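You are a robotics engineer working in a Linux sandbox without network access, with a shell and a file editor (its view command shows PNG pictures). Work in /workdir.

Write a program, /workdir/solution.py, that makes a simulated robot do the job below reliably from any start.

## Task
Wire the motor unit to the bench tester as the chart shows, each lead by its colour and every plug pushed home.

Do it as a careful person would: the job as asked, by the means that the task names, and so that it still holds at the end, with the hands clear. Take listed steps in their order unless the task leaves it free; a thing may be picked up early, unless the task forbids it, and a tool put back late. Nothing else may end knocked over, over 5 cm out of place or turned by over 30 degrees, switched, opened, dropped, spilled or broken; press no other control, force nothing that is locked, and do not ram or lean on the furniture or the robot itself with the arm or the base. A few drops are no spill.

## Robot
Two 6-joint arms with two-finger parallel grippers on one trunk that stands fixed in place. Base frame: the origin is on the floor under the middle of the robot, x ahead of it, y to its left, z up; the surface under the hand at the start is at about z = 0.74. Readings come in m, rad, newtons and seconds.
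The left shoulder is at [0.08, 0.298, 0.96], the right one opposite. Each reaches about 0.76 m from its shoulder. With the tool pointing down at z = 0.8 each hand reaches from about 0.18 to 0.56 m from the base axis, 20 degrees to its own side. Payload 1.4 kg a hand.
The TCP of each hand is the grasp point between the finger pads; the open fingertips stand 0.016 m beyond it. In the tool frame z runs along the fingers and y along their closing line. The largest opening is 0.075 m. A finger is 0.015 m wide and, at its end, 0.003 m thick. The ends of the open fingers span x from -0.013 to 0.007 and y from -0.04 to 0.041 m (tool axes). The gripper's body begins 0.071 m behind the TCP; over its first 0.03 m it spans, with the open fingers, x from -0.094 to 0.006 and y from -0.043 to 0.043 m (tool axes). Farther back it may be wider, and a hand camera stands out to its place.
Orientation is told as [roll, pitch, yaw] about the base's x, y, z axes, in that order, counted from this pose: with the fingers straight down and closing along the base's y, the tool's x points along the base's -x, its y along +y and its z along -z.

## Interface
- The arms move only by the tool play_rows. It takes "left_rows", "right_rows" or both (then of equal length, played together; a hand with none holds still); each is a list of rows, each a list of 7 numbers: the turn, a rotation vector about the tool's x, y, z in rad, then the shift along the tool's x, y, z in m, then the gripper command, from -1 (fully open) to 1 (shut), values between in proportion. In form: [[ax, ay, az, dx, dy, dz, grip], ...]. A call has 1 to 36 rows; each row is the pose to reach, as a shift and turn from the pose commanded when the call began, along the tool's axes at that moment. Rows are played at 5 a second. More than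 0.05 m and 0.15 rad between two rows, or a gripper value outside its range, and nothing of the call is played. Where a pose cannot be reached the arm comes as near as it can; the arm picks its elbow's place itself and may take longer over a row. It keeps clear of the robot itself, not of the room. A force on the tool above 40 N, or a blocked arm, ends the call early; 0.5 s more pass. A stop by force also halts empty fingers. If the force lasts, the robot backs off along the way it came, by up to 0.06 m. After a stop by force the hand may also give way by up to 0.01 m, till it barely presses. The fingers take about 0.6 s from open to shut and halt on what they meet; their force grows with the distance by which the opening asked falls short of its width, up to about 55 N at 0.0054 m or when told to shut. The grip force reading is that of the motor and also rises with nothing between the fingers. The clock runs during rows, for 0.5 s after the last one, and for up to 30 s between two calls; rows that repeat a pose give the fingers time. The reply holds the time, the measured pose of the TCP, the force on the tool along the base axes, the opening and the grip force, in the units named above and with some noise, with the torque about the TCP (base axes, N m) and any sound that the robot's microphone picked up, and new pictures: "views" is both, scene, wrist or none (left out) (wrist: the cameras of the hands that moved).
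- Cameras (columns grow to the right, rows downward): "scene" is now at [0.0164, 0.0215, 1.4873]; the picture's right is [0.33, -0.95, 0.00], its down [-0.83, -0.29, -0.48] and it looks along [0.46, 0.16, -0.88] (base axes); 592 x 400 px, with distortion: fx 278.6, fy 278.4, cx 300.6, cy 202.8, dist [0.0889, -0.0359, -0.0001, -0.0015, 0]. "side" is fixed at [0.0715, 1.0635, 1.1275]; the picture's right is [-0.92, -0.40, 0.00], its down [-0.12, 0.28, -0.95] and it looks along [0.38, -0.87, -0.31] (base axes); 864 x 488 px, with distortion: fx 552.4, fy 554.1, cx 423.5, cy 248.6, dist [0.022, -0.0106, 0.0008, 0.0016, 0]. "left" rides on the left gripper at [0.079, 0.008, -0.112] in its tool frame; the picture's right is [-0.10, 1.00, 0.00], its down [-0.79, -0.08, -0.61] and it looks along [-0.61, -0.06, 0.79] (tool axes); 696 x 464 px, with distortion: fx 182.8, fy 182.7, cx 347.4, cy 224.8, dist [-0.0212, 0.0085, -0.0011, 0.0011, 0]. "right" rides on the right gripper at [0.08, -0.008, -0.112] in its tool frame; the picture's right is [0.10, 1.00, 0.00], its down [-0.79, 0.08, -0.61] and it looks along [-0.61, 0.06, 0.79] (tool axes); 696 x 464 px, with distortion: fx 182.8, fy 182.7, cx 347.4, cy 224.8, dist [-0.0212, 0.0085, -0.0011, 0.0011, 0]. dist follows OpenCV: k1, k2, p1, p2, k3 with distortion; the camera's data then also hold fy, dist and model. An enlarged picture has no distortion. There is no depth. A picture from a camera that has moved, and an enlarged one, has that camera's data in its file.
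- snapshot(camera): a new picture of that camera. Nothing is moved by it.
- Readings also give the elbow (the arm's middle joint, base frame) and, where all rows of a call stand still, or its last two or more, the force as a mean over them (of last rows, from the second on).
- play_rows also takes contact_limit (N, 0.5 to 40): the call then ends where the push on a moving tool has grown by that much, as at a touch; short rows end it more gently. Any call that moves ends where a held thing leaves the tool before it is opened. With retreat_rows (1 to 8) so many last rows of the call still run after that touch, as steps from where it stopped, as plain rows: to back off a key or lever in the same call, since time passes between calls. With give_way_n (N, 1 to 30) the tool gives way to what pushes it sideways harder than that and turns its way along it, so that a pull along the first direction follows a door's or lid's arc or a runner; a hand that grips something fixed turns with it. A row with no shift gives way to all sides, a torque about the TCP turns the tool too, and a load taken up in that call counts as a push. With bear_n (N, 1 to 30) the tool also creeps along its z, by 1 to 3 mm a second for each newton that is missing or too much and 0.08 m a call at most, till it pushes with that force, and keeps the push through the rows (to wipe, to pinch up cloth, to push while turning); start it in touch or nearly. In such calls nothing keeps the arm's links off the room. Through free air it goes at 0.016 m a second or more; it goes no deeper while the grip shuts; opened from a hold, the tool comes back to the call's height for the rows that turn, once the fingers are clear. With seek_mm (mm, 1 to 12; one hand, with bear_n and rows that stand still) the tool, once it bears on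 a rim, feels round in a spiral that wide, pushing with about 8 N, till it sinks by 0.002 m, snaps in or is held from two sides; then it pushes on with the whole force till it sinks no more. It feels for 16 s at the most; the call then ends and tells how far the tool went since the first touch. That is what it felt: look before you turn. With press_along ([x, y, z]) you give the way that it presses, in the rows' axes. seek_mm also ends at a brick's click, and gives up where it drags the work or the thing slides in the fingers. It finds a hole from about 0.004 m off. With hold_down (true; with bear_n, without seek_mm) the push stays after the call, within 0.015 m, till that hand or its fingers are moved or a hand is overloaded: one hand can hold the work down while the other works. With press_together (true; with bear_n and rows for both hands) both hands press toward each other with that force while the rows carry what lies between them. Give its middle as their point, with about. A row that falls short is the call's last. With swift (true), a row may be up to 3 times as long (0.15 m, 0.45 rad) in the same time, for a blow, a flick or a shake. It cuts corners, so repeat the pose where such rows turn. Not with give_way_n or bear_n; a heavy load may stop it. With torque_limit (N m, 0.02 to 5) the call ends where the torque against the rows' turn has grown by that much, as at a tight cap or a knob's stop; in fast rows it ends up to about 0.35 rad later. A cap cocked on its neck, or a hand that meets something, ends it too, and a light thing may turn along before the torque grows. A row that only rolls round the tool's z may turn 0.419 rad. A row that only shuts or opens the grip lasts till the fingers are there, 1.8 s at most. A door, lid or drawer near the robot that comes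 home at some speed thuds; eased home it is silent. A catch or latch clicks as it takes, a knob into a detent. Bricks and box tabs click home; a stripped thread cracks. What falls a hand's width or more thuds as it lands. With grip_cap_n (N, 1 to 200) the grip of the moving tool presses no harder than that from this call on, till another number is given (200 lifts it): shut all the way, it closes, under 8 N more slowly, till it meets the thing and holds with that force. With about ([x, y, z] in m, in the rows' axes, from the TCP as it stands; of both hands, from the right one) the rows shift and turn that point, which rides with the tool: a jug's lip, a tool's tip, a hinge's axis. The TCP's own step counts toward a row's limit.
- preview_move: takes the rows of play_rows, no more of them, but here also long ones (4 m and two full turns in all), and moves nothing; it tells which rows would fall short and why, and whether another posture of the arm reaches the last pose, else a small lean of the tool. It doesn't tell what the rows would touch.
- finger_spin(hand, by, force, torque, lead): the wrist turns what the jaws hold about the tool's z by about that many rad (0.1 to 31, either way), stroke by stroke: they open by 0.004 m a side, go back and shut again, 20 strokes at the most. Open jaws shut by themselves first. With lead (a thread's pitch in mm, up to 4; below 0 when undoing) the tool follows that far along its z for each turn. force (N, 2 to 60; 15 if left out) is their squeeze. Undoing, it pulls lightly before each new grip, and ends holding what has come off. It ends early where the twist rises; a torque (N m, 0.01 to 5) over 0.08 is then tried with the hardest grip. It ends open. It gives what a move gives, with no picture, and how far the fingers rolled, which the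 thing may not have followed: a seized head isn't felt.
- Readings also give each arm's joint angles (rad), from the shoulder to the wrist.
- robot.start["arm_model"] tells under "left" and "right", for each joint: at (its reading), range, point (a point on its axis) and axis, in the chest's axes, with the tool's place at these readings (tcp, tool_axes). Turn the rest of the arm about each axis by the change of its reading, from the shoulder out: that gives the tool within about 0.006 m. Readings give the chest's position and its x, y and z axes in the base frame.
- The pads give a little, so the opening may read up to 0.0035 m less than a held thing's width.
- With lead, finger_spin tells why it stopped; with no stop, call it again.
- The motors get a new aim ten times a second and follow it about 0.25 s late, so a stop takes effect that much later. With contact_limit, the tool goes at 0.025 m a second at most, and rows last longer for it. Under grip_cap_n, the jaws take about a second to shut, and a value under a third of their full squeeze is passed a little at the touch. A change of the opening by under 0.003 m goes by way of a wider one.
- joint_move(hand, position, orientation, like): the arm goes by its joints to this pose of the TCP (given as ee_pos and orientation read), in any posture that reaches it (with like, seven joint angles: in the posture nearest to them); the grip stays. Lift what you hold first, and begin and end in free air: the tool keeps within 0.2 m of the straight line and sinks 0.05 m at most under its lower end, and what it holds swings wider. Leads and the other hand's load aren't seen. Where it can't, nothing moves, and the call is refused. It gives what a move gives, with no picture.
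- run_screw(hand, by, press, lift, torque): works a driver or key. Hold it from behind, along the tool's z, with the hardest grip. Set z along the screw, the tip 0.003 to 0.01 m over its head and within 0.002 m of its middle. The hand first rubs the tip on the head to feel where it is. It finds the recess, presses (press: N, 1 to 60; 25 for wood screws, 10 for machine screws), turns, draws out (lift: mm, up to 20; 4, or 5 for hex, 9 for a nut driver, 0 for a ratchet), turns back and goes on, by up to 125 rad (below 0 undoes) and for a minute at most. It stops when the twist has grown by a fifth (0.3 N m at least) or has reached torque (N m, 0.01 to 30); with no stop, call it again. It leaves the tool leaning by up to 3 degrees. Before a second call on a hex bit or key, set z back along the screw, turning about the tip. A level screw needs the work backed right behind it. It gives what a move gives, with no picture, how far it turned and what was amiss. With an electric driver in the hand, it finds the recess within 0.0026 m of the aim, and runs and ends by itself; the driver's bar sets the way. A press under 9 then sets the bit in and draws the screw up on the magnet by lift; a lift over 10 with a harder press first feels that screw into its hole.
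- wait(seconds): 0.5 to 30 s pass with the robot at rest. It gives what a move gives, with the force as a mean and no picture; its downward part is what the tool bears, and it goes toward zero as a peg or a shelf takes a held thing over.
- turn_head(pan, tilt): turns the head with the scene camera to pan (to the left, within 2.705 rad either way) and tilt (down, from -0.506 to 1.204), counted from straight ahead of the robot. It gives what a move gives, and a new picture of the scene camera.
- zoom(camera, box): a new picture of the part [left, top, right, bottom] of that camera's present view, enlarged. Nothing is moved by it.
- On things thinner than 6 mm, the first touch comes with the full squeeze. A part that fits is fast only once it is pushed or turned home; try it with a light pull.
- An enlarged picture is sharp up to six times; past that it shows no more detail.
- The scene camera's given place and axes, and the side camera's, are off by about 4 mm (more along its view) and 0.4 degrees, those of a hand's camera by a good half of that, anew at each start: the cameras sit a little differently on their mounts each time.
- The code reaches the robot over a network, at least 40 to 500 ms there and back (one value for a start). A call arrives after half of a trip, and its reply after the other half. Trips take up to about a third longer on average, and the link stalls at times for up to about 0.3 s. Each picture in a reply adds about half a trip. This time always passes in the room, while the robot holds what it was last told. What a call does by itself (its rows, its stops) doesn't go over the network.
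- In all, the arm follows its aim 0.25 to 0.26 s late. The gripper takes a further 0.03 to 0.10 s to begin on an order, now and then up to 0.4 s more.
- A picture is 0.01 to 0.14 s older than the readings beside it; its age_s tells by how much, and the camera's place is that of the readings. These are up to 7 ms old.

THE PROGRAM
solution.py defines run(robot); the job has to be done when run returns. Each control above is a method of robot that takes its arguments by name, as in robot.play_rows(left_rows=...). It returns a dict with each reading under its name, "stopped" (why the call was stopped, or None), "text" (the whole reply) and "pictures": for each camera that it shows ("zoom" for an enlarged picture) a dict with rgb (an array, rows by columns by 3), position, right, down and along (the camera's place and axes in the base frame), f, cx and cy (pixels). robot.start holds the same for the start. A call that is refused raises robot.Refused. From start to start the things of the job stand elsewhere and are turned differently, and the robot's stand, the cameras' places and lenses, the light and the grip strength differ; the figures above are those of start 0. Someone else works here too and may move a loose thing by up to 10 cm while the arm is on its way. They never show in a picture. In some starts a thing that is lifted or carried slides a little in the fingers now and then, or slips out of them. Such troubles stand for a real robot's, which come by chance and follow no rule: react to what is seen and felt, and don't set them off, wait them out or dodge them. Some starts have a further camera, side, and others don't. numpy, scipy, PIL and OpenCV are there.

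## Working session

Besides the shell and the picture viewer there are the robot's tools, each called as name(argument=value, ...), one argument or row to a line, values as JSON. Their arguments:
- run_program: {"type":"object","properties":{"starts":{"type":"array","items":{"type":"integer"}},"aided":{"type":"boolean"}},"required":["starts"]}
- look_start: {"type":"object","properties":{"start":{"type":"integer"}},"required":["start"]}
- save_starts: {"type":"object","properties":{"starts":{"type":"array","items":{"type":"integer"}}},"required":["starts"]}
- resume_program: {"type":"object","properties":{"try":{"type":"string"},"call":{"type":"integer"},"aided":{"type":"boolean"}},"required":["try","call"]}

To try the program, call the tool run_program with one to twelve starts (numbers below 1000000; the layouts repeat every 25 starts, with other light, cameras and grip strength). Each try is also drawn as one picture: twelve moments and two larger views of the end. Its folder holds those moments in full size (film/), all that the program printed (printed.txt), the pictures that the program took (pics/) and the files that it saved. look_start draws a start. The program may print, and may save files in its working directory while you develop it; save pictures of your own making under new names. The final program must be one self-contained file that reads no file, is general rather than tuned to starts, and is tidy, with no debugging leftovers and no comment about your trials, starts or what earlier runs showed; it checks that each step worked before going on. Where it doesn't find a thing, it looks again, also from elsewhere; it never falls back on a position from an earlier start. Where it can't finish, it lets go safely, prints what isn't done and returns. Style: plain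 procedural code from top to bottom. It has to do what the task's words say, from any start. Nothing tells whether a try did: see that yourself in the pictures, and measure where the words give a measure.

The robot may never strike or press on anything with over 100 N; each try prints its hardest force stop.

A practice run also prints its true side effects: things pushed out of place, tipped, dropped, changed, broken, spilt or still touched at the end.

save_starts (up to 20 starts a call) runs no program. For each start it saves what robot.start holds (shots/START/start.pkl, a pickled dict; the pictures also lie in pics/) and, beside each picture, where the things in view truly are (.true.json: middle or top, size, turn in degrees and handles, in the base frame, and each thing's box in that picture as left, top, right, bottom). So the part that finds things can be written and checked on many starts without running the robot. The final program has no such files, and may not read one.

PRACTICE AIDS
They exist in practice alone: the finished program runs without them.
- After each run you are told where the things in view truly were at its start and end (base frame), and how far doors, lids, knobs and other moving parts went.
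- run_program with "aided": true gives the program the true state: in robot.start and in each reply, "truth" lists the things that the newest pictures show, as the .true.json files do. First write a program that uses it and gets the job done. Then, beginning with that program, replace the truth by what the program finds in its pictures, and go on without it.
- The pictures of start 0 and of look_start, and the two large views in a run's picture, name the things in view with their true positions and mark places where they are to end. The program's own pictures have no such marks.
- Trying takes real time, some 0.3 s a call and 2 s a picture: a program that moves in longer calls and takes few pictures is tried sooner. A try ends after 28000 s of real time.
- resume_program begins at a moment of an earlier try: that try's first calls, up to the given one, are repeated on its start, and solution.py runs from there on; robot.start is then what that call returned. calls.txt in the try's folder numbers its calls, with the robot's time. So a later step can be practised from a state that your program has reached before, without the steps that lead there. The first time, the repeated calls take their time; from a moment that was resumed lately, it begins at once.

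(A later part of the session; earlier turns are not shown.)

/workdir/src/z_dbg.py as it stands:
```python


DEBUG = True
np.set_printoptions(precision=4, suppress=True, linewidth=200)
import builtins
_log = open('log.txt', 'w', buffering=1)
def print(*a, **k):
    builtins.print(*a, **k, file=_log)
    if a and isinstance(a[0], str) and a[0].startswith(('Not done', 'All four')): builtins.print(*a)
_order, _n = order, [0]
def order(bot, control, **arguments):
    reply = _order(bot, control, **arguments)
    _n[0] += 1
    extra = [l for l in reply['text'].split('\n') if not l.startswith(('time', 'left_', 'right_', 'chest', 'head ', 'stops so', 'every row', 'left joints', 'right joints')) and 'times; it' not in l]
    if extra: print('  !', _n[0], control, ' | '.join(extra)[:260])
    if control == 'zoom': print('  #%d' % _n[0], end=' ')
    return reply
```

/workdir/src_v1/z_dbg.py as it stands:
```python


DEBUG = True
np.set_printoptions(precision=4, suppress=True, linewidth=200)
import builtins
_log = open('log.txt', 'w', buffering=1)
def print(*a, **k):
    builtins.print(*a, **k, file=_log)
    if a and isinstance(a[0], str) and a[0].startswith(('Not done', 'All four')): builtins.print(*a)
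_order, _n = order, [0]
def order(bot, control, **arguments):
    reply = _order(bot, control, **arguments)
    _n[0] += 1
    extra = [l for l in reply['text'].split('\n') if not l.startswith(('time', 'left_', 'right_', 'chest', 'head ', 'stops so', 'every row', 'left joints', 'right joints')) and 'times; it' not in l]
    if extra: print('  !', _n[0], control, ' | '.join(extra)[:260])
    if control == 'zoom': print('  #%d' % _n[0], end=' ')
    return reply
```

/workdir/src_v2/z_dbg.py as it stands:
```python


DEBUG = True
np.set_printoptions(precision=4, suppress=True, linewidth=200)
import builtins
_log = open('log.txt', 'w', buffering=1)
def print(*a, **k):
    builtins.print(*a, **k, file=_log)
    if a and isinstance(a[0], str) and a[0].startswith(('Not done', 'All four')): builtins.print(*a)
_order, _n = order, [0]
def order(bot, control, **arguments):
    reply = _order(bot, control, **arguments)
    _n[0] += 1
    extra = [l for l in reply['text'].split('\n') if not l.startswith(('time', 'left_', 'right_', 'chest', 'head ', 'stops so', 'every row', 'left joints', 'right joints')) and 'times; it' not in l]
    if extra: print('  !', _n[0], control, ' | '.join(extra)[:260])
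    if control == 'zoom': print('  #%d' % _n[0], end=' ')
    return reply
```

run_program(
  starts=[117,105,142,153,160,170],
)

```text
start 117: the program ran to its end; ended at 442 s after 267 calls; force stops 0; side effects: none; picture: runs/020_start117/film.png
truly, at the start (base frame, m): red lead middle [0.465, 0.018, 0.743]; red plug middle [0.543, 0.351, 0.748], turned -68.0 degrees; red plug middle [0.48, -0.359, 0.747], turned -166.0 degrees; blue lead middle [0.346, 0.009, 0.743]; blue plug middle [0.365, 0.383, 0.747], turned -26.0 degrees; blue plug middle [0.386, -0.364, 0.747], turned -150.0 degrees; yellow lead middle [0.506, 0.002, 0.743]; yellow plug middle [0.53, 0.376, 0.747], turned -27.0 degrees; yellow plug middle [0.54, -0.371, 0.747], turned -151.0 degrees; green lead middle [0.43, 0.1, 0.743]; green plug middle [0.524, 0.461, 0.747], turned -25.0 degrees; green plug middle [0.415, -0.271, 0.747], turned -164.0 degrees
truly, at the end (base frame, m): red lead middle [0.428, 0.035, 0.754]; red plug middle [0.552, 0.332, 0.782], turned -90.0 degrees; red plug middle [0.552, -0.244, 0.782], turned -89.0 degrees; blue lead middle [0.389, 0.038, 0.754]; blue plug middle [0.552, 0.284, 0.782], turned -90.0 degrees; blue plug middle [0.552, -0.148, 0.782], turned -90.0 degrees; yellow lead middle [0.436, -0.024, 0.753]; yellow plug middle [0.552, 0.236, 0.782], turned -91.0 degrees; yellow plug middle [0.552, -0.292, 0.782], turned -89.0 degrees; green lead middle [0.398, 0.01, 0.754]; green plug middle [0.551, 0.188, 0.782], turned -92.0 degrees; green plug middle [0.552, -0.196, 0.782], turned -89.0 degrees; outlet guard middle [0.405, 0.62, 0.77], turned -90.0 degrees
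All four leads are wired as the chart shows.

start 105: the program ran to its end; ended at 447 s after 240 calls; force stops 0; side effects: none; picture: runs/020_start105/film.png
truly, at the start (base frame, m): red lead middle [0.454, 0.02, 0.743]; red plug middle [0.483, 0.393, 0.747], turned -28.0 degrees; red plug middle [0.483, -0.353, 0.747], turned -152.0 degrees; blue lead middle [0.352, -0.04, 0.743]; blue plug middle [0.36, 0.334, 0.747], turned -25.0 degrees; blue plug middle [0.401, -0.411, 0.747], turned -149.0 degrees; yellow lead middle [0.5, 0.02, 0.743]; yellow plug middle [0.529, 0.393, 0.747], turned -28.0 degrees; yellow plug middle [0.529, -0.354, 0.747], turned -152.0 degrees; green lead middle [0.394, 0.044, 0.743]; green plug middle [0.422, 0.417, 0.747], turned -28.0 degrees; green plug middle [0.424, -0.329, 0.747], turned -152.0 degrees; outlet guard middle [0.405, 0.62, 0.77], turned -90.0 degrees; new impeller middle [0.53, 0.59, 0.752], turned -80.0 degrees
truly, at the end (base frame, m): red lead middle [0.438, 0.036, 0.754]; red plug middle [0.551, 0.331, 0.782], turned -89.0 degrees; red plug middle [0.552, -0.244, 0.782], turned -90.0 degrees; blue lead middle [0.386, 0.05, 0.756]; blue plug middle [0.552, 0.284, 0.782], turned -90.0 degrees; blue plug middle [0.552, -0.148, 0.782], turned -89.0 degrees; yellow lead middle [0.426, -0.025, 0.754]; yellow plug middle [0.551, 0.236, 0.782], turned -90.0 degrees; yellow plug middle [0.551, -0.292, 0.782], turned -91.0 degrees; green lead middle [0.382, 0.003, 0.754]; green plug middle [0.552, 0.188, 0.782], turned -91.0 degrees; green plug middle [0.551, -0.196, 0.782], turned -89.0 degrees; outlet guard middle [0.405, 0.62, 0.77], turned -90.0 degrees
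All four leads are wired as the chart shows.

start 142: the program ran to its end; ended at 483 s after 308 calls; force stops 0; side effects: none; picture: runs/020_start142/film.png
truly, at the start (base frame, m): red lead middle [0.465, 0.018, 0.743]; red plug middle [0.543, 0.351, 0.748], turned -68.0 degrees; red plug middle [0.48, -0.359, 0.747], turned -166.0 degrees; blue lead middle [0.346, 0.009, 0.743]; blue plug middle [0.365, 0.383, 0.747], turned -26.0 degrees; blue plug middle [0.386, -0.364, 0.747], turned -150.0 degrees; yellow lead middle [0.506, 0.002, 0.743]; yellow plug middle [0.53, 0.376, 0.747], turned -27.0 degrees; yellow plug middle [0.54, -0.371, 0.747], turned -151.0 degrees; green lead middle [0.43, 0.1, 0.743]; green plug middle [0.524, 0.461, 0.747], turned -25.0 degrees; green plug middle [0.415, -0.271, 0.747], turned -164.0 degrees; outlet guard middle [0.405, 0.62, 0.77], turned -90.0 degrees; new impeller middle [0.53, 0.59, 0.752], turned -80.0 degrees
truly, at the end (base frame, m): red lead middle [0.425, 0.035, 0.755]; red plug middle [0.552, 0.332, 0.782], turned -90.0 degrees; red plug middle [0.552, -0.244, 0.782], turned -90.0 degrees; blue lead middle [0.389, 0.039, 0.755]; blue plug middle [0.552, 0.284, 0.782], turned -90.0 degrees; blue plug middle [0.552, -0.148, 0.782], turned -90.0 degrees; yellow lead middle [0.436, -0.03, 0.753]; yellow plug middle [0.552, 0.236, 0.782], turned -91.0 degrees; yellow plug middle [0.552, -0.292, 0.782], turned -90.0 degrees; green lead middle [0.393, 0.01, 0.754]; green plug middle [0.552, 0.188, 0.782], turned -91.0 degrees; green plug middle [0.552, -0.196, 0.782], turned -89.0 degrees; outlet guard middle [0.405, 0.62, 0.77], turned -90.0 degrees
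All four leads are wired as the chart shows.

start 153: the program ran to its end; ended at 382 s after 240 calls; force stops 0; side effects: none; picture: runs/020_start153/film.png
truly, at the start (base frame, m): red lead middle [0.404, 0.07, 0.743]; red plug middle [0.433, 0.443, 0.747], turned -28.0 degrees; red plug middle [0.433, -0.303, 0.747], turned -152.0 degrees; blue lead middle [0.321, 0.142, 0.743]; blue plug middle [0.383, 0.511, 0.747], turned -33.0 degrees; blue plug middle [0.329, -0.229, 0.747], turned -151.0 degrees; yellow lead middle [0.45, 0.07, 0.743]; yellow plug middle [0.479, 0.443, 0.747], turned -28.0 degrees; yellow plug middle [0.479, -0.303, 0.747], turned -152.0 degrees; green lead middle [0.333, 0.045, 0.744]; green plug middle [0.358, 0.411, 0.747], turned -33.0 degrees; green plug middle [0.345, -0.323, 0.747], turned -151.0 degrees
truly, at the end (base frame, m): red lead middle [0.39, 0.087, 0.753]; red plug middle [0.501, 0.382, 0.782], turned -90.0 degrees; red plug middle [0.502, -0.194, 0.782], turned -90.0 degrees; blue lead middle [0.341, 0.093, 0.757]; blue plug middle [0.502, 0.334, 0.782], turned -90.0 degrees; blue plug middle [0.502, -0.098, 0.782], turned -90.0 degrees; yellow lead middle [0.39, 0.004, 0.754]; yellow plug middle [0.502, 0.286, 0.782], turned -91.0 degrees; yellow plug middle [0.502, -0.242, 0.782], turned -90.0 degrees; green lead middle [0.329, 0.053, 0.752]; green plug middle [0.502, 0.238, 0.782], turned -91.0 degrees; green plug middle [0.502, -0.146, 0.782], turned -90.0 degrees; outlet guard middle [0.355, 0.67, 0.77], turned -90.0 degrees
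All four leads are wired as the chart shows.

start 160: the program ran to its end; ended at 369 s after 234 calls; force stops 0; side effects: none; picture: runs/020_start160/film.png
truly, at the start (base frame, m): red lead middle [0.404, 0.07, 0.743]; red plug middle [0.433, 0.443, 0.747], turned -28.0 degrees; red plug middle [0.433, -0.303, 0.747], turned -152.0 degrees; blue lead middle [0.29, 0.068, 0.743]; blue plug middle [0.3, 0.442, 0.747], turned -25.0 degrees; blue plug middle [0.339, -0.303, 0.747], turned -149.0 degrees; yellow lead middle [0.45, 0.07, 0.743]; yellow plug middle [0.479, 0.443, 0.747], turned -28.0 degrees; yellow plug middle [0.479, -0.303, 0.747], turned -152.0 degrees; green lead middle [0.358, 0.07, 0.743]; green plug middle [0.387, 0.443, 0.747], turned -28.0 degrees; green plug middle [0.387, -0.303, 0.747], turned -152.0 degrees
truly, at the end (base frame, m): red lead middle [0.389, 0.087, 0.754]; red plug middle [0.502, 0.382, 0.782], turned -90.0 degrees; red plug middle [0.502, -0.194, 0.782], turned -90.0 degrees; blue lead middle [0.341, 0.092, 0.754]; blue plug middle [0.502, 0.334, 0.782], turned -90.0 degrees; blue plug middle [0.501, -0.098, 0.782], turned -89.0 degrees; yellow lead middle [0.378, 0.019, 0.754]; yellow plug middle [0.502, 0.286, 0.782], turned -90.0 degrees; yellow plug middle [0.502, -0.242, 0.782], turned -90.0 degrees; green lead middle [0.331, 0.071, 0.754]; green plug middle [0.501, 0.238, 0.782], turned -91.0 degrees; green plug middle [0.501, -0.146, 0.782], turned -89.0 degrees; outlet guard middle [0.355, 0.67, 0.77], turned -90.0 degrees
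All four leads are wired as the chart shows.

start 170: the program ran to its end; ended at 401 s after 279 calls; force stops 0; side effects: none; picture: runs/020_start170/film.png
truly, at the start (base frame, m): red lead middle [0.354, 0.22, 0.743]; red plug middle [0.383, 0.593, 0.747], turned -28.0 degrees; red plug middle [0.383, -0.153, 0.747], turned -152.0 degrees; blue lead middle [0.248, 0.223, 0.743]; blue plug middle [0.268, 0.597, 0.747], turned -27.0 degrees; blue plug middle [0.287, -0.15, 0.747], turned -151.0 degrees; yellow lead middle [0.4, 0.22, 0.743]; yellow plug middle [0.429, 0.593, 0.747], turned -28.0 degrees; yellow plug middle [0.429, -0.153, 0.747], turned -152.0 degrees; green lead middle [0.308, 0.22, 0.743]; green plug middle [0.337, 0.593, 0.747], turned -28.0 degrees; green plug middle [0.337, -0.153, 0.747], turned -152.0 degrees
truly, at the end (base frame, m): red lead middle [0.338, 0.238, 0.754]; red plug middle [0.452, 0.532, 0.782], turned -90.0 degrees; red plug middle [0.452, -0.044, 0.782], turned -90.0 degrees; blue lead middle [0.291, 0.243, 0.754]; blue plug middle [0.452, 0.484, 0.782], turned -90.0 degrees; blue plug middle [0.452, 0.052, 0.782], turned -90.0 degrees; yellow lead middle [0.327, 0.167, 0.753]; yellow plug middle [0.452, 0.436, 0.782], turned -90.0 degrees; yellow plug middle [0.452, -0.092, 0.782], turned -89.0 degrees; green lead middle [0.281, 0.222, 0.754]; green plug middle [0.452, 0.388, 0.782], turned -90.0 degrees; green plug middle [0.452, 0.004, 0.782], turned -89.0 degrees; outlet guard middle [0.305, 0.82, 0.77], turned -90.0 degrees
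All four leads are wired as the chart shows.
```

```bash
cd /workdir; python3 summ.py 020; for r in runs/020*; do echo $r; grep -A400 "found tester yellow" $r/log.txt | grep -E "grasp is|width|lay at|hover|stopped" | cut -c1-110 | head -8; done
```

```text
020_start105 <Tb 32s stopped*1> Tb5 Mb4 Mg4 Tg5 My4 Mr7 Tr4 <Ty 365s CLEAR w0.0022> Ty4 | min -0.1 OK
020_start117 <Mb 9s stopped*1> Tb1(40s room*1 NOSNAP) Tb4 Mb4 Mg4 Tg4 My1(227s stopped*1 room*1 NOSNAP) Mr3 My4 Tr4 <Ty 373s CLEAR w0.002> Ty4 | min -0.5 OK
020_start142 <Mb 8s stopped*1> Tb4 Mb4 Mg4 Tg0(147s stopped*1 NOSNAP) Tg4 <My 197s stopped*1> My4 <Mr 241s stopped*1> Mr3(256s NOSNAP fit0.55) <Mr 279s stopped*1> Mr4(294s fit0.57) Tr1(335s stopped*1 room*1 NOSNAP) Tr4 <Ty 394s CLEAR w0.0308> <Ty 411s CLEAR w0.0017> Ty6 | min 0.6 OK
020_start153 <Mg 9s stopped*1> <Tg 26s Fz11> Tg5 Mg5 <Mb 98s stopped*1> Mb7 Tb5 My4 Mr4 Tr5 <Ty 312s CLEAR> Ty4 | min -0.0 OK
020_start160 Tb5 Mb4 Mg5 Tg5 My4 Mr4 Tr5 <Ty 299s CLEAR> Ty5 | min -0.4 OK
020_start170 <Tb 22s CLEAR> Mb4 Tb10 Mg4 Tg8 My4 Mr4 Tr9 <Ty 337s CLEAR> Ty3 | min 0.4 OK
runs/020_start105
  grasp is right [ 0.8   0.75 -0.03]
  #202   hover [ 0.1  7.5 12.8] 0.0
  width 0.0022 57.0 [-3.0, 1.3, 2.5]
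  lay at [ 0.4636 -0.4264  0.7475] -40.0 1.0
  grasp is right [0.   0.75 0.  ]
  #219   hover [0.  2.  9.5] 0.0
  width 0.0126 56.9 [-3.4, -0.3, 1.3]
runs/020_start117
  grasp is right [ 0.8   0.75 -0.03]
  #229   hover [ 2.6 12.7 -8. ] 0.0
  width 0.002 55.8 [-0.2, -0.5, 2.4]
  lay at [ 0.4539 -0.4291  0.7475] -40.0 1.0
  grasp is right [0.   0.75 0.  ]
  #246   hover [ 8.  10.8 -6. ] 0.0
  width 0.0125 56.5 [-3.5, -0.3, 2.6]
runs/020_start142
  grasp is right [-0.8  -0.3  -0.03]
  #249   hover [-6.7 -8.9 -2.3] 0.0
  width 0.0308 0.0 [0.3, -0.2, 1.9]
  grasp is right [ 0.8   0.75 -0.03]
  #266   hover [-7.5 -4.9 -8.7] 0.0
  width 0.0017 55.9 [-1.1, 0.4, 4.6]
  lay at [ 0.4639 -0.4126  0.7475] -40.0 1.0
  grasp is right [0.   0.75 0.  ]
runs/020_start153
  grasp is right [-0.4 -0.3  0. ]
  #202   hover [ -0.8 -10.2   1.2] 0.0
  width 0.0129 53.8 [-4.7, 1.7, 1.4]
  lay at [ 0.4109 -0.36    0.7475] -40.0 1.0
  grasp is right [0.   0.75 0.  ]
  #219   hover [  0.8 -12.    0.2] 0.0
  width 0.0126 54.1 [-2.7, 1.0, 4.7]
runs/020_start160
  grasp is right [-0.4 -0.3  0. ]
  #194   hover [-5.9 -2.3  0.2] 0.0
  width 0.0128 50.0 [-0.3, 0.5, 2.5]
  lay at [ 0.4157 -0.3701  0.7475] -40.0 1.0
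  grasp is right [0.   0.75 0.  ]
  #211   hover [-2.6 -3.5  3.1] 0.0
  width 0.0128 50.2 [-2.6, 0.4, 3.5]
runs/020_start170
  grasp is right [-0.4 -0.3  0. ]
  #243   hover [-3.1  2.9 -5. ] 0.0
  width 0.0129 59.8 [-1.4, -0.5, 1.7]
  lay at [ 0.3568 -0.2215  0.7475] -40.0 1.0
  grasp is right [0.   0.75 0.  ]
  #260   hover [ 2.5 -1.1  4.9] 0.0
  width 0.0126 59.6 [-2.4, -0.4, 4.6]
```

```bash
cd /workdir && python3 - <<'EOF'
import re,glob
for run in ('runs/020_start142',):
    parts=open(run+'/log.txt').read().split('=== ')
    for i,p in enumerate(parts):
        if i and (('carry' in p.split('\n')[0] and 'home heard' not in p) or 'width 0.03' in p):
            print('#####',run); print('\n'.join(l[:210] for l in p.strip().split('\n') if 'preview' not in l))
            if 'carry' in p.split('\n')[0]: print('   PREV:', parts[i-1][-420:])
EOF
grep -A45 "tester blue try . carry" runs/020_start170/log.txt | grep -E "tip|===" | head -12
```

```text
##### runs/020_start142
147 s tester green try 1 carry
  ! 98 play_rows stopped in row 18 (right hand): the held thing left the tool; the commanded pose is now the measured one
  #102 found tester green [ 0.5102 -0.1992  0.7475] -9.0 clutter 0.059
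   PREV: -47.9   0.3] fit 0.81 F [-4.5, 0.3, 1.5]
    tip [-8.6 -2.1  0.6] [-0.2  0.2]
  #90       face 61 of 71 242
      held [-3.3 -0.6 15.1] [-48.    0.1] fit 0.75 F [-4.0, 0.8, 1.2]
    tip [-4.2 -0.8  0.2] [-0.1  0.3]
  #92       face 55 of 61 242
      held [-3.4 -0.6 15.5] [-48.2   0.1] fit 0.81 F [-8.5, 1.2, 3.1]
    tip [ 5.7  0.  -0. ] [-0.3 -0.2]
  ! 93 play_rows heard: snap
    home heard: snap [-13.8, 2.4, 3.7]

##### runs/020_start142
256 s motor unit red try 1 carry
  #165       face 55 of 60 242
      held [-6.5 -0.  19.9] [-46.3   1. ] fit 0.6 F [-4.6, -0.9, 2.2]
    tip [-14.6   4.8   5.7] [ 1.1 -1.3]
  #167       face 45 of 52 242
      held [-6.9 -0.1 20.9] [-46.5   0.8] fit 0.6 F [-4.2, 0.7, 1.7]
    tip [-1.3  2.7 -0.7] [-0.1  0.3]
  #169       face 40 of 47 242
      held [-7.3 -0.4 21.4] [-46.5   0.7] fit 0.55 F [-2.3, -0.5, 0.8]
    tip [-2.2 -1.5  0.3] [-0.6  0.5]
  #176 found motor unit red [0.5471 0.3682 0.7475] 27.0 clutter 0.0
   PREV: .5  -5.5 -11.6] 0.0
  #160   tips [0. 0. 0.] [-0.1 -2.7 -5. ]
  grasp [  6.8  -7.6 -23.5] [36.8 -1.9] fit 0.73 F [0.6, 0.2, 1.8]
  ! 161 play_rows stopped in row 11 (left hand): the force on the tool changed by as much as was asked; the commanded pose now lies on the row's line, as far along as the tool got
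  #162   grasp [ 3.2 -1.6 -1.6] [37.5 -1.6] fit 0.49 F [-3.6, -0.8, 3.0]
  width 0.0126 56.2 [-1.6, -0.2, 2.0]

##### runs/020_start142
335 s tester red try 1 carry
  #212       face 64 of 73 177
      held [ 1.8  0.2 17.4] [-60.2  -0.9] fit 0.76 F [-3.2, 0.1, 2.0]
    tip [-23.8  -3.4   2.5] [-0.9 12.9]
    room 0.0
  ! 215 play_rows stopped in row 13 (right hand): the force on the tool changed by as much as was asked; the commanded pose now lies on the row's line, as far along as the tool got
  #219 found tester red [ 0.4876 -0.3147  0.7475] -55.0 clutter 0.0
   PREV: 322 s tester red try 1  right
  grasp is right [0.   0.75 0.  ]
  #204   hover [-0.4 -7.9 -5.5] 0.0
  #207   tips [ 0.   0.2 -0.4] [ 3.   0.7 -1.3]
  grasp [  7.8  -0.2 -20.6] [-61.8  -1.4] fit 0.88 F [0.7, 1.1, 1.0]
  #209   grasp [ 1.1 -2.6 -0.4] [-61.8  -1.1] fit 0.8 F [-5.0, 0.6, 4.3]
  width 0.0126 56.0 [-0.4, 1.6, 2.9]

##### runs/020_start142
394 s tester yellow try 1 None right
  gaps [0. 0. 0. 0. 0. 0. 4. 0. 0.]
  grasp is right [-0.8  -0.3  -0.03]
  #249   hover [-6.7 -8.9 -2.3] 0.0
  #252   tips [ 0.1 -0.8 -0.3] [ 2.1  1.  -1.4]
  grasp [  0.8   1.9 -19.6] [-65.3  -1. ] fit 0.0 F [0.3, -0.2, 1.9]
  width 0.0308 0.0 [0.3, -0.2, 1.9]
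  #256 found tester yellow [ 0.5418 -0.3331  0.7475] -61.0 clutter 0.0
=== 89 s tester blue try 2 carry
    tip [-47.3  -6.3  -4.1] [-2.4 -2.4]
    tip [-11.9   1.5   0.2] [0.  0.3]
    tip [-2.2  2.3  1.7] [0.2 0.2]
    tip [-3.4 -1.7 -1.2] [-0.1 -0.1]
    tip [-2.3  1.6 -0.2] [-0.1  0.2]
    tip [-2.1  0.6  1.8] [-0.   0.1]
    tip [-5.1 -1.9 -1.8] [-0.  -0.4]
    tip [-1.7  1.7  1.3] [0.1 0.2]
    tip [-2.6 -0.8  0.5] [0.1 0.1]
    tip [ 5.7  0.1 -0.3] [ 0.4 -0.1]
=== 126 s motor unit green try 1  left
```

```bash
cd /workdir; ls; cat build.sh; wc -l src/*; cat src/a_*.py
```

```text
build.sh
dev.py
ex1.py
ex2.py
ex3.py
ex4.py
ex5.py
ex6.py
ex7.py
ex8.py
ex9.py
exc.py
exh.py
ident.py
kin.py
lib0.py
meas.py
mont.py
pics
probe1.py
runs
shots
solution.py
src
src_v1
src_v2
start0
summ.py
t1.py
t10.py
t11.py
t12.py
t13.py
t14.py
t15.py
t16.py
t17.py
t18.py
t19.py
t2.py
t3.py
t4.py
t5.py
t6.py
t7.py
t8.py
t9.py
tmp
vis0.py
vis1.py
vis2.py
#!/bin/bash
cd /workdir
if [ "$1" = final ]; then cat src/[a-f]_*.py | grep -v 'if DEBUG' > solution.py
else cat src/[a-f]_*.py src/z_dbg.py "$@" > solution.py; fi
python3 -c "import ast;ast.parse(open('solution.py').read())" && wc -l solution.py
  192 src/a_head.py
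  137 src/b_plug.py
  143 src/c_face.py
  160 src/d_move.py
  107 src/e_survey.py
  403 src/f_task.py
   17 src/z_dbg.py
 1159 total
"""Wire the motor unit to the bench tester as the chart shows.

The head camera reads the chart and finds the sockets and the plugs. Each plug is picked up by
its barrel, lined up with its socket in the hand camera and pushed in until it snaps home.
Lengths are in m, angles in rad, and places in the base frame unless told otherwise.
"""
from contextlib import suppress
from itertools import product

import cv2
import numpy as np
from scipy.optimize import least_squares
from scipy.spatial.transform import Rotation

UP = np.array([0.0, 0.0, 1.0])
SIDE = {'left': 1, 'right': -1}
HUES = {'red': 0, 'yellow': 44, 'green': 138, 'blue': 222}
HUE_LIMITS = {'red': (16, 0.45), 'yellow': (14, 0.54), 'green': (35, 0.34), 'blue': (25, 0.42)}
# Against the pale bench, a plug's colour fades out this many pixels short of its edge.
EDGE_INSET = 0.5

# A plug: outlines as (place along the axis from the barrel's middle, radius); the pin leads.
BARREL = [(0.014, 0.0069), (0.0134, 0.0075), (-0.0125, 0.0075), (-0.014, 0.0063)]
SLEEVE = [(-0.014, 0.0041), (-0.023, 0.0029)]
PLUG_RADIUS = 0.0075
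PIN_TIP = 0.023
PIN_LENGTH = 0.009
LEAD_SPAN = 0.68
# Where else a plug may be, as (along, across, up, pitch) from where it is expected.
OTHER_GUESSES = [(0, 0, 0, 0.25), (0, 0, 0, -0.25), (0, 0, 0.005, 0), (0, 0, -0.005, 0), (-0.008, 0, 0, 0),
                 (0, 0.005, 0, 0), (0, -0.005, 0, 0)]

# The bench and the two boxes. A face's frame has x into the box, y to the left and z up.
TABLE_Z = 0.74
OPEN_GROUND_X = 0.35
SOCKET_Z = 0.782
SOCKET_PITCH = 0.048
SOCKET_Y = SOCKET_PITCH * np.array([1.5, 0.5, -0.5, -1.5])
RING_PROUD = 0.0004
BOX_HALF_WIDTH = 0.105
BOX_DEPTH = 0.11
BOX_HEIGHT = {'motor unit': 0.088, 'tester': 0.112}

# The picture kept of a face: its extent (y, y, z, z), pixel size and the half size of a patch.
FACE_SPAN = (-0.100, 0.100, -0.034, 0.040)
FACE_PIXEL = 0.0004
PATCH = 14

# The hand. It leans forward by TILT, so that a plug taken from the table lies level in it.
TILT = np.radians(43)
OPEN, EASED, SHUT = 0.18, 0.3, 1.0
FINGER_REACH = 0.016
FINGERTIP = np.array([(0.0055, 0, 0.0145), (-0.0125, 0, 0.0145), (0.0055, 0.0077, -0.0125), (0.0055, 0.0028, 0.0148)])
HAND_EDGES = [[(0.006, 0.019, 0.016), (-0.006, 0.019, 0.016), (-0.058, 0.032, -0.0385), (-0.094, 0.043, -0.049),
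               (-0.094, 0.043, -0.1), (0.006, 0.043, -0.1), (0.006, 0.043, -0.055), (0.006, 0.019, 0.016)],
              [(-0.094, 0.0, -0.055), (-0.094, 0.043, -0.055), (-0.06, 0.043, -0.055), (0.006, 0.043, -0.055),
               (0.006, 0.0, -0.055), (0.006, 0.0, -0.1), (0.006, 0.043, -0.1)],
              [(0.006, 0.015, -0.13), (0.065, 0.02, -0.095), (0.1, 0.02, -0.12)]]
HAND_POINTS = np.concatenate([np.linspace(a, b, 8) * [1, side, 1] for edge in HAND_EDGES
                              for a, b in zip(edge, edge[1:]) for side in (-1, 1)])
# A grasp: the hand's twist against the plug, its tilt, and the place along the plug.
PLUGGING_GRASPS = [(twist, TILT, 0.001) for twist in np.radians([0, 8, -8, 16, -16, 24, -24, 32, -32])]
MAKESHIFT_GRASPS = [(twist + flip, tilt, along)
                    for along, twists in ((0.0, (0.0, 0.4, -0.4)), (-0.034, (0.0, 0.4, -0.4, 0.8, -0.8)))
                    for twist in twists for tilt in (0.3, 0.0, TILT, -0.3) for flip in (0.0, np.pi)]
JOINTS = [0, 1, 3, 4, 5, 6]
JOINT_STIFFNESS = np.array([250.0, 280.0, 250.0, 11.0, 11.0, 8.0])
HEAD_POSES = [(0.15, 0.95), (0.5, 0.9), (-0.25, 0.9), (0.15, 0.65)]


# ---------------------------------------------------------------- geometry

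def unit(v):
    return v / np.linalg.norm(v, axis=-1, keepdims=True)


def turn(rotvec):
    return Rotation.from_rotvec(rotvec).as_matrix()


def turn_between(start, end):
    """The rotation vector, in base axes, that takes one set of axes to another."""
    return Rotation.from_matrix(end @ start.T).as_rotvec()


def direction(yaw, pitch=0.0):
    return np.array([np.cos(yaw) * np.cos(pitch), np.sin(yaw) * np.cos(pitch), np.sin(pitch)])


def heading(axis):
    return np.arctan2(axis[1], axis[0])


def frame_along(axis):
    left = unit(np.cross(UP, axis))
    return np.column_stack([axis, left, np.cross(axis, left)])


def tool_axes(roll, pitch, yaw):
    return Rotation.from_euler('xyz', [roll, pitch, yaw]).as_matrix() @ np.diag([-1.0, 1.0, -1.0])


def face_points(face, yz):
    origin, axes = face
    return origin + np.asarray(yz) @ axes[:, 1:].T


def socket_place(face, socket):
    return face_points(face, [SOCKET_Y[socket], 0.0])


# ---------------------------------------------------------------- pictures

def project(pic, points):
    points = np.asarray(points) - pic['position']
    depth = np.maximum(points @ pic['along'], 1e-3)
    x, y = points @ pic['right'] / depth, points @ pic['down'] / depth
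    return np.stack([pic['f'] * x + pic['cx'], pic.get('fy', pic['f']) * y + pic['cy']], -1)


def rays(pic, pixels):
    pixels = np.asarray(pixels, float)
    x = (pixels[..., :1] - pic['cx']) / pic['f']
    y = (pixels[..., 1:] - pic['cy']) / pic.get('fy', pic['f'])
    return unit(x * pic['right'] + y * pic['down'] + pic['along'])


def at_height(pic, pixels, z):
    ray = rays(pic, pixels)
    return pic['position'] + ray * (z - pic['position'][2]) / np.minimum(ray[..., 2:], -0.02)


def pixels_per_metre(pic, points):
    return pic['f'] / np.maximum((points - pic['position']) @ pic['along'], 0.02)


def sample(image, pixels):
    """The image's values at a table of pixel places."""
    return cv2.remap(image, np.ascontiguousarray(pixels, np.float32), None, cv2.INTER_LINEAR,
                     borderMode=cv2.BORDER_REPLICATE)


def blur(image, sigma):
    return cv2.GaussianBlur(image.astype(np.float32), (0, 0), sigma)


def grey(pic):
    return pic['rgb'].astype(np.float32).mean(2)


def colour_mask(pic, colour, strictness=1.0):
    """Pixels of that colour, once the camera's cast is taken off by the picture's pale parts."""
    rgb = blur(pic['rgb'], 0.8) + 1
    some = rgb[::4, ::4].reshape(-1, 3)
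    pale = np.vstack([some[(some.min(1) > 0.75 * some.max(1)) & (some.min(1) > 50)], np.ones(3)])
    white = np.median(pale / pale.mean(1, keepdims=True), 0).astype(np.float32)
    hue, saturation, value = cv2.split(cv2.cvtColor(rgb / white, cv2.COLOR_RGB2HSV))
    spread, least = HUE_LIMITS[colour]
    near = np.abs((hue - HUES[colour] + 180) % 360 - 180) < spread
    return (near & (saturation > strictness * least) & (value * saturation > 14)).astype(np.uint8)


def tint(pic, colour):
    """How far each pixel leans from grey toward the colour; a white sheen leaves it unchanged."""
    red, green, blue = cv2.split(blur(pic['rgb'], 0.7))
    lean = (red - (green + blue) / 2 + 0.866j * (green - blue)) * np.exp(-1j * np.radians(HUES[colour]))
    return np.maximum(lean.real - 0.7 * np.abs(lean.imag), 0).astype(np.float32)


def peak(scores):
    """The place (column, row) of the highest score, between the pixels, and that score."""
    row, col = np.unravel_index(scores.argmax(), scores.shape)
    if not (0 < row < scores.shape[0] - 1 and 0 < col < scores.shape[1] - 1):
        return np.array([col, row], float), 0.0
    shift = [vertex(*scores[row, col - 1:col + 2]), vertex(*scores[row - 1:row + 2, col])]
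    return np.array([col, row]) + shift, float(scores[row, col])


def vertex(before, middle, after):
    return np.clip((before - after) / (2 * np.minimum(before - 2 * middle + after, -1e-9)), -1, 1)


def rows_of_four(points, tolerance):
    """Index lists of four points in a line with even steps, to within that part of a step."""
    rows = []
    for first in range(len(points)):
        for last in range(len(points)):
            step = (points[last] - points[first]) / 3
            misses = np.linalg.norm(points[:, None] - points[first] - np.arange(4)[:, None] * step, axis=2)
            if misses.min(0).max() < tolerance * np.linalg.norm(step):
                rows.append(misses.argmin(0))
    return rows
```

```bash
cd /workdir; cat src/b_*.py src/c_*.py
```

```text
# ---------------------------------------------------------------- seeing plugs

def outline(pic, centre, axis, profile):
    """Sides (start, run, outward normal) of the outline of a round part in the picture."""
    angles = np.linspace(0, 2 * np.pi, 48, endpoint=False)
    circle = np.column_stack([np.cos(angles), np.sin(angles)]) @ frame_along(axis)[:, 1:].T
    pixels = project(pic, np.concatenate([centre + s * axis + r * circle for s, r in profile]))
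    corners = pixels[cv2.convexHull(pixels.astype(np.float32), returnPoints=False)[:, 0]]
    runs = np.roll(corners, -1, 0) - corners
    keep = np.linalg.norm(runs, axis=1) > 1e-3
    return corners[keep], runs[keep], unit(runs[keep])[:, ::-1] * [1, -1]


def beyond(sides, pixels):
    """How far pixels lie outside an outline."""
    corners, _, normals = sides
    return (pixels @ normals.T - np.sum(normals * corners, 1)).max(1)


def along_outline(sides, count):
    corners, runs, normals = sides
    lengths = np.linalg.norm(runs, axis=1)
    starts = np.cumsum(lengths) - lengths
    places = (np.arange(count) + 0.5) / count * lengths.sum()
    k = np.searchsorted(starts, places) - 1
    return corners[k] + runs[k] * ((places - starts[k]) / lengths[k])[:, None], normals[k]


def colour_edges(tinted, pixels, normals, reach):
    """From each pixel, the nearby place along its normal where the colour ends."""
    steps = np.arange(-reach - 3, reach + 3.01, 0.5)
    values = sample(tinted, pixels[:, None] + steps[:, None] * normals[:, None])
    fall = values[:, 5:-7] - values[:, 7:-5]
    ends = np.clip(1 - values[:, 12:] / (values[:, 1:-11] + 1) - 0.3, 0, 1)
    score = fall * ends
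    best, rows = np.clip(score.argmax(1), 1, score.shape[1] - 2), np.arange(len(pixels))
    shift = steps[best + 6] + 0.5 * vertex(fall[rows, best - 1], fall[rows, best], fall[rows, best + 1])
    return (pixels + shift[:, None] * normals)[score[rows, best] > 1.2]


def fit_plug(pic, colour, centre, axis, doubt, held=False):
    """Fit the plug's shape to the picture, from a guess that is good to about `doubt`
    (along, across, up, yaw, pitch). Gives centre, axis and the part of the outline that fits."""
    tinted, frame = tint(pic, colour), frame_along(axis)
    radius = PLUG_RADIUS * pixels_per_metre(pic, centre)
    x, nudges = np.zeros(5), np.diag([2e-5] * 3 + [5e-4] * 2)

    def placed(x):
        return centre + frame @ x[:3], frame @ direction(x[3], x[4])

    def misses(x):
        return np.concatenate([beyond(outline(pic, *placed(x), BARREL), rim) + (0 if held else EDGE_INSET),
                               beyond(outline(pic, *placed(x), SLEEVE), collar)])

    def residuals(x):
        miss = misses(x) / max(0.7, reach / 4)
        return np.concatenate([0.4 * np.sign(miss) * np.sqrt(np.log1p(miss ** 2)), x / doubt])

    def slopes(x):
        here = residuals(x)
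        return np.column_stack([(residuals(x + nudge) - here) / nudge.sum() for nudge in nudges])

    for part in (0.6, 0.35, 0.15, 0.07):
        reach = max(2, round(part * radius))
        middle, forward = placed(x)
        pixels, normals = along_outline(outline(pic, middle, forward, BARREL), 120)
        if held:
            # The fingers hide the upper flanks.
            rear, above = project(pic, middle - 0.0125 * forward + [0 * UP, 0.001 * UP])
            clear = ((pixels - rear) @ (above - rear) < 0) | (normals @ unit(above - rear) > 0.7)
            pixels, normals = pixels[clear], normals[clear]
        rim, wanted = colour_edges(tinted, pixels, normals, reach), len(pixels)
        if len(rim) < 20:
            return centre, axis, 0.0
        pixels, normals = along_outline(outline(pic, middle, forward, SLEEVE), 40)
        on_barrel = beyond(outline(pic, middle, forward, BARREL), pixels) < -0.25 * radius
        collar = np.empty((0, 2))
        if on_barrel.any() and forward @ unit(middle - pic['position']) > 0.5:
            collar = colour_edges(tinted, pixels[on_barrel], -normals[on_barrel], reach)
        x = least_squares(residuals, x, slopes, x_scale=nudges.sum(1), max_nfev=12).x
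    fitting = np.abs(misses(x)[:len(rim)]) < max(0.8, 0.025 * radius)
    return *placed(x), fitting.sum() / wanted


def refit_plug(pic, colour, centre, axis, doubt, held=False):
    """Like fit_plug, but where the guess fits badly the plug is also sought round about it."""
    fits, frame = [fit_plug(pic, colour, centre, axis, doubt, held)], frame_along(axis)
    if fits[0][2] < 0.65:
        fits += [fit_plug(pic, colour, centre + frame @ move, frame @ direction(0, slope),
                          np.multiply(doubt, [2, 1, 2, 1, 2]), held) for *move, slope in OTHER_GUESSES]
    return max(fits, key=lambda each: each[2] + 0.12 * (each is fits[0]))


def likeliest_axis(pic, coloured, centre):
    """The level axis that best explains a coloured blob as a barrel with its dark sleeve and
    its cable behind it, and a score for that."""
    frames = np.array([frame_along(direction(yaw)) for yaw in np.radians(np.arange(0, 360, 10))])
    body = [[s, t, 0] for s in (-0.011, 0.011) for t in (-0.005, 0.005)]
    flanks = [[s, t, 0] for s in (-0.008, 0.008) for t in (-0.013, 0.013)]
    sleeve = [[-s, 0, 0.001] for s in (0.017, 0.019, 0.021)]
    cable = [[-s, 0, 0] for s in (0.026, 0.029, 0.032)]

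    def seen(image, spots):
        return sample(image, project(pic, centre + np.array(spots) @ frames.transpose(0, 2, 1))).mean(1)

    light = blur(pic['rgb'].max(2), 1.0)
    dark = np.clip(1 - seen(light, sleeve) / (seen(light, body) + 1), 0, 1)
    score = seen(coloured, body) - seen(coloured, flanks) + dark + 0.5 * seen(coloured, cable)
    return frames[score.argmax(), :, 0], score.max()


def lying_plugs(pic, colour, doubt_up):
    """The plugs of that colour that lie on the table in the picture, as (centre, axis)."""
    height, width = pic['rgb'].shape[:2]
    pixels = np.stack(np.meshgrid(np.arange(width), np.arange(height)), -1)
    scale = pixels_per_metre(pic, at_height(pic, pixels, TABLE_Z + PLUG_RADIUS))
    plugs, blobs_taken = [], []
    for strictness in (0.7, 1.0, 0.45):
        mask = cv2.morphologyEx(colour_mask(pic, colour, strictness), cv2.MORPH_CLOSE, np.ones((3, 3)))
        thick = (cv2.distanceTransform(mask, cv2.DIST_L2, 5) > 0.0043 * scale) & (scale > 500)
        _, _, blobs, middles = cv2.connectedComponentsWithStats(thick.astype(np.uint8))
        for blob, middle in list(zip(blobs, middles))[1:30]:
            place = at_height(pic, middle, TABLE_Z + PLUG_RADIUS)
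            size = 0.018 * pixels_per_metre(pic, place)
            if (blob[2:4].max() > 3 * size or min(*middle, *([width, height] - middle)) < size
                    or any(np.linalg.norm(middle - taken) < size for taken in blobs_taken)):
                continue
            axis, score = likeliest_axis(pic, blur(mask, 1.0), place)
            if score > 1.0:
                centre, axis, fit = fit_plug(pic, colour, place, axis, [0.01, 0.01, doubt_up, 0.4, 0.08])
                if DEBUG > 1: print('   cand', colour, strictness, centre, np.degrees(heading(axis)).round(), 'fit', round(fit, 2), 'score', score)
                if fit > 0.52:
                    plugs.append((centre, axis))
                    blobs_taken.append(middle)
    return plugs


# ---------------------------------------------------------------- seeing the chart and the boxes

def read_chart(pic):
    """The colours of the chart's upper and lower row of dots, from left to right, or None."""
    dots, colours = [], []
    for colour in HUES:
        mask = np.pad(colour_mask(pic, colour)[2:-2, 2:-2], 2)
        depth = blur(cv2.distanceTransform(mask, cv2.DIST_L2, 5), 0.8)
        for _ in range(8):
            place, radius = peak(depth)
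            if radius < 0.0035 * pic['f'] / 1.1:
                break
            cv2.circle(depth, tuple(int(v) for v in place.round()), int(3 * radius), 0, -1)
            dots.append(place)
            colours.append(colour)
    dots, rows = np.array(dots), []
    for row in rows_of_four(dots, 0.12):
        run = dots[row[3]] - dots[row[0]]
        if len({colours[k] for k in row}) == 4 and run[0] > max(2 * abs(run[1]), 0.08 * pic['f']):
            rows.append(row)
    if len(rows) != 2:
        return None
    upper, lower = sorted(rows, key=lambda row: dots[row, 1].mean())
    return [colours[k] for k in upper], [colours[k] for k in lower]


def socket_rows(pic):
    """Each row of four sockets in a head picture, as four places from left to right."""
    light, size = grey(pic), 0.002 * pic['f']
    dip = blur(light, 2 * size) - blur(light, 0.6 * size)
    rows, cols = np.nonzero((dip == cv2.dilate(dip, np.ones((5, 5)))) & (dip > 2))
    if len(rows) < 4:
        return []
    places = at_height(pic, np.column_stack([cols, rows]), SOCKET_Z)
    angles = np.linspace(0, 2 * np.pi, 16, endpoint=False)
    circle = np.column_stack([0 * angles, np.cos(angles), np.sin(angles)])
    ring, hole = (sample(blur(light, 0.6), project(pic, places[:, None] + r * circle)) for r in (0.0062, 0.001))
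    score = (ring.mean(1) - hole.mean(1)) / (ring.std(1) + 0.05 * ring.mean(1) + 1e-6)
    places = places[score > 3.2]
    found = []
    for row in rows_of_four(places, 0.05):
        step = (places[row[0]] - places[row[3]]) / 3
        if abs(np.linalg.norm(step) / SOCKET_PITCH - 1) < 0.1 and step[1] > 0.8 * SOCKET_PITCH:
            found.append(places[row])
    return found


def face_grid(span, step):
    return np.stack(np.meshgrid(np.arange(span[1], span[0] - step / 2, -step),
                                np.arange(span[3], span[2] - step / 2, -step)), -1)


def face_view(pic, face, span, step):
    """A part of the face as it would look from straight ahead."""
    return sample(grey(pic), project(pic, face_points(face, face_grid(span, step))))


def face_of_sockets(pic, sockets):
    """The face on which four sockets lie; each hole is centred by its symmetry."""
    for _ in range(3):
        axes = frame_along(unit(np.cross(sockets[0] - sockets[3], UP)))
        centred = []
        for place in sockets:
            view = face_view(pic, (place, axes), (-0.011, 0.011, -0.011, 0.011), 2e-4)
            mirrored = view[::-1, ::-1][12:-12, 12:-12].copy()
            half = len(mirrored) // 2
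            disc = cv2.circle(np.zeros_like(mirrored), (half, half), half, 1, -1)
            shift = peak(cv2.matchTemplate(view, mirrored, cv2.TM_CCOEFF_NORMED, mask=disc))[0] - 12
            centred.append(face_points((place, axes), -shift * 1e-4))
        sockets = at_height(pic, project(pic, centred), SOCKET_Z)
    scale = 3 * SOCKET_PITCH / np.linalg.norm(sockets[0] - sockets[3])
    return pic['position'] + scale * (sockets.mean(0) - pic['position']), axes


def learn_box(pic, sockets):
    """Keep a box's face and its marked spots, so that a hand camera can find its place by them."""
    face = face_of_sockets(pic, sockets)
    view = face_view(pic, face, FACE_SPAN, FACE_PIXEL)
    image = np.log(blur(view, 1.0) + 8)
    marked = np.pad(cv2.cornerMinEigenVal(image, 2 * PATCH - 3, 3)[PATCH:-PATCH, PATCH:-PATCH], PATCH)
    spots, faintest = [], 0.03 * marked.max()
    while marked.max() > faintest:
        row, col = np.unravel_index(marked.argmax(), marked.shape)
        spots.append((col, row))
        cv2.circle(marked, (int(col), int(row)), 12, 0, -1)
    spots = np.array(spots)
    drawn = face_grid(FACE_SPAN, FACE_PIXEL)[spots[:, 1], spots[:, 0]]
    # The print lies a little behind the sockets' rings, which shifts it in a slanting view.
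    slant = (face_points(face, drawn) - pic['position']) @ face[1]
    printed = np.hypot(np.abs(drawn[:, :1] - SOCKET_Y).min(1), drawn[:, 1]) > 0.015
    true = drawn + RING_PROUD * printed[:, None] * slant[:, 1:] / slant[:, :1]
    rings = np.median(sample(grey(pic), project(pic, [[socket_place(face, k) + 0.007 * UP for k in range(4)]])))
    return {'face': face, 'image': image, 'spots': spots, 'drawn': drawn, 'true': true,
            'shade': np.median(view) / rings}


def spot_scores(pic, box, face, reach, stride=1):
    """For each spot of the box, how well it matches at each shift within reach."""
    span = np.array(FACE_SPAN) + reach * FACE_PIXEL * np.array([-1, 1, -1, 1])
    view = cv2.GaussianBlur(face_view(pic, face, span, FACE_PIXEL), (0, 0), 0.5, sigmaY=1.2)
    view, scores = np.log(blur(view, 1.0) + 8), []
    for col, row in box['spots'] - PATCH:
        wide, size = 2 * (PATCH + reach) + 1, 2 * PATCH + 1
        area = view[row:row + wide:stride, col:col + wide:stride].copy()
        patch = box['image'][row:row + size:stride, col:col + size:stride].copy()
        scores.append(cv2.matchTemplate(area, patch, cv2.TM_CCOEFF_NORMED))
    return scores


def see_face(pic, box, guess):
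    """Where the box's face is according to this hand picture, or None if it isn't recognised."""
    eye = pic['position']
    votes = sum(cv2.dilate(np.clip(scores - 0.6, 0, 1) ** 2, np.ones((7, 7)))
                for scores in spot_scores(pic, box, guess, 100, 2))
    face = face_points(guess, (100 - 2 * peak(blur(votes, 2))[0]) * FACE_PIXEL), guess[1]

    def moved(x):
        return eye + turn(x[3:]) @ (face[0] - eye) + x[:3], turn(x[3:]) @ face[1]

    def misses(x):
        origin, axes = moved(x)
        hits = eye + sights * ((origin - eye) @ axes[:, 0] / (sights @ axes[:, 0]))[:, None]
        return (hits - origin) @ axes[:, 1:] - box['true'][matched]

    def residuals(x):
        miss, (origin, axes) = misses(x) / softness, moved(x)
        size = np.linalg.norm(miss, axis=1, keepdims=True) + 1e-9
        return np.concatenate([(miss * np.sqrt(np.log1p(size ** 2)) / size).ravel(),
                               turn_between(guess[1], axes) / 0.1, (origin - guess[0]) / 0.03])

    for reach, softness in ((24, 2e-3), (14, 1e-3), (8, 4e-4), (4, 2e-4), (3, 2e-4)):
        shifts, scores = map(np.array, zip(*map(peak, spot_scores(pic, box, face, reach))))
        matched = scores > 0.82
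        if matched.sum() < 12:
            return None
        sights = unit(face_points(face, (box['drawn'] - (shifts - reach) * FACE_PIXEL)[matched]) - eye)
        x = least_squares(residuals, np.zeros(6), x_scale=[1e-3] * 3 + [1e-2] * 3, max_nfev=30).x
        agreeing = np.sum(np.linalg.norm(misses(x), axis=1) < 4e-4)
        face = moved(x)
    if DEBUG: print('      face', agreeing, 'of', matched.sum(), len(matched))
    return face if agreeing >= 20 else None
```

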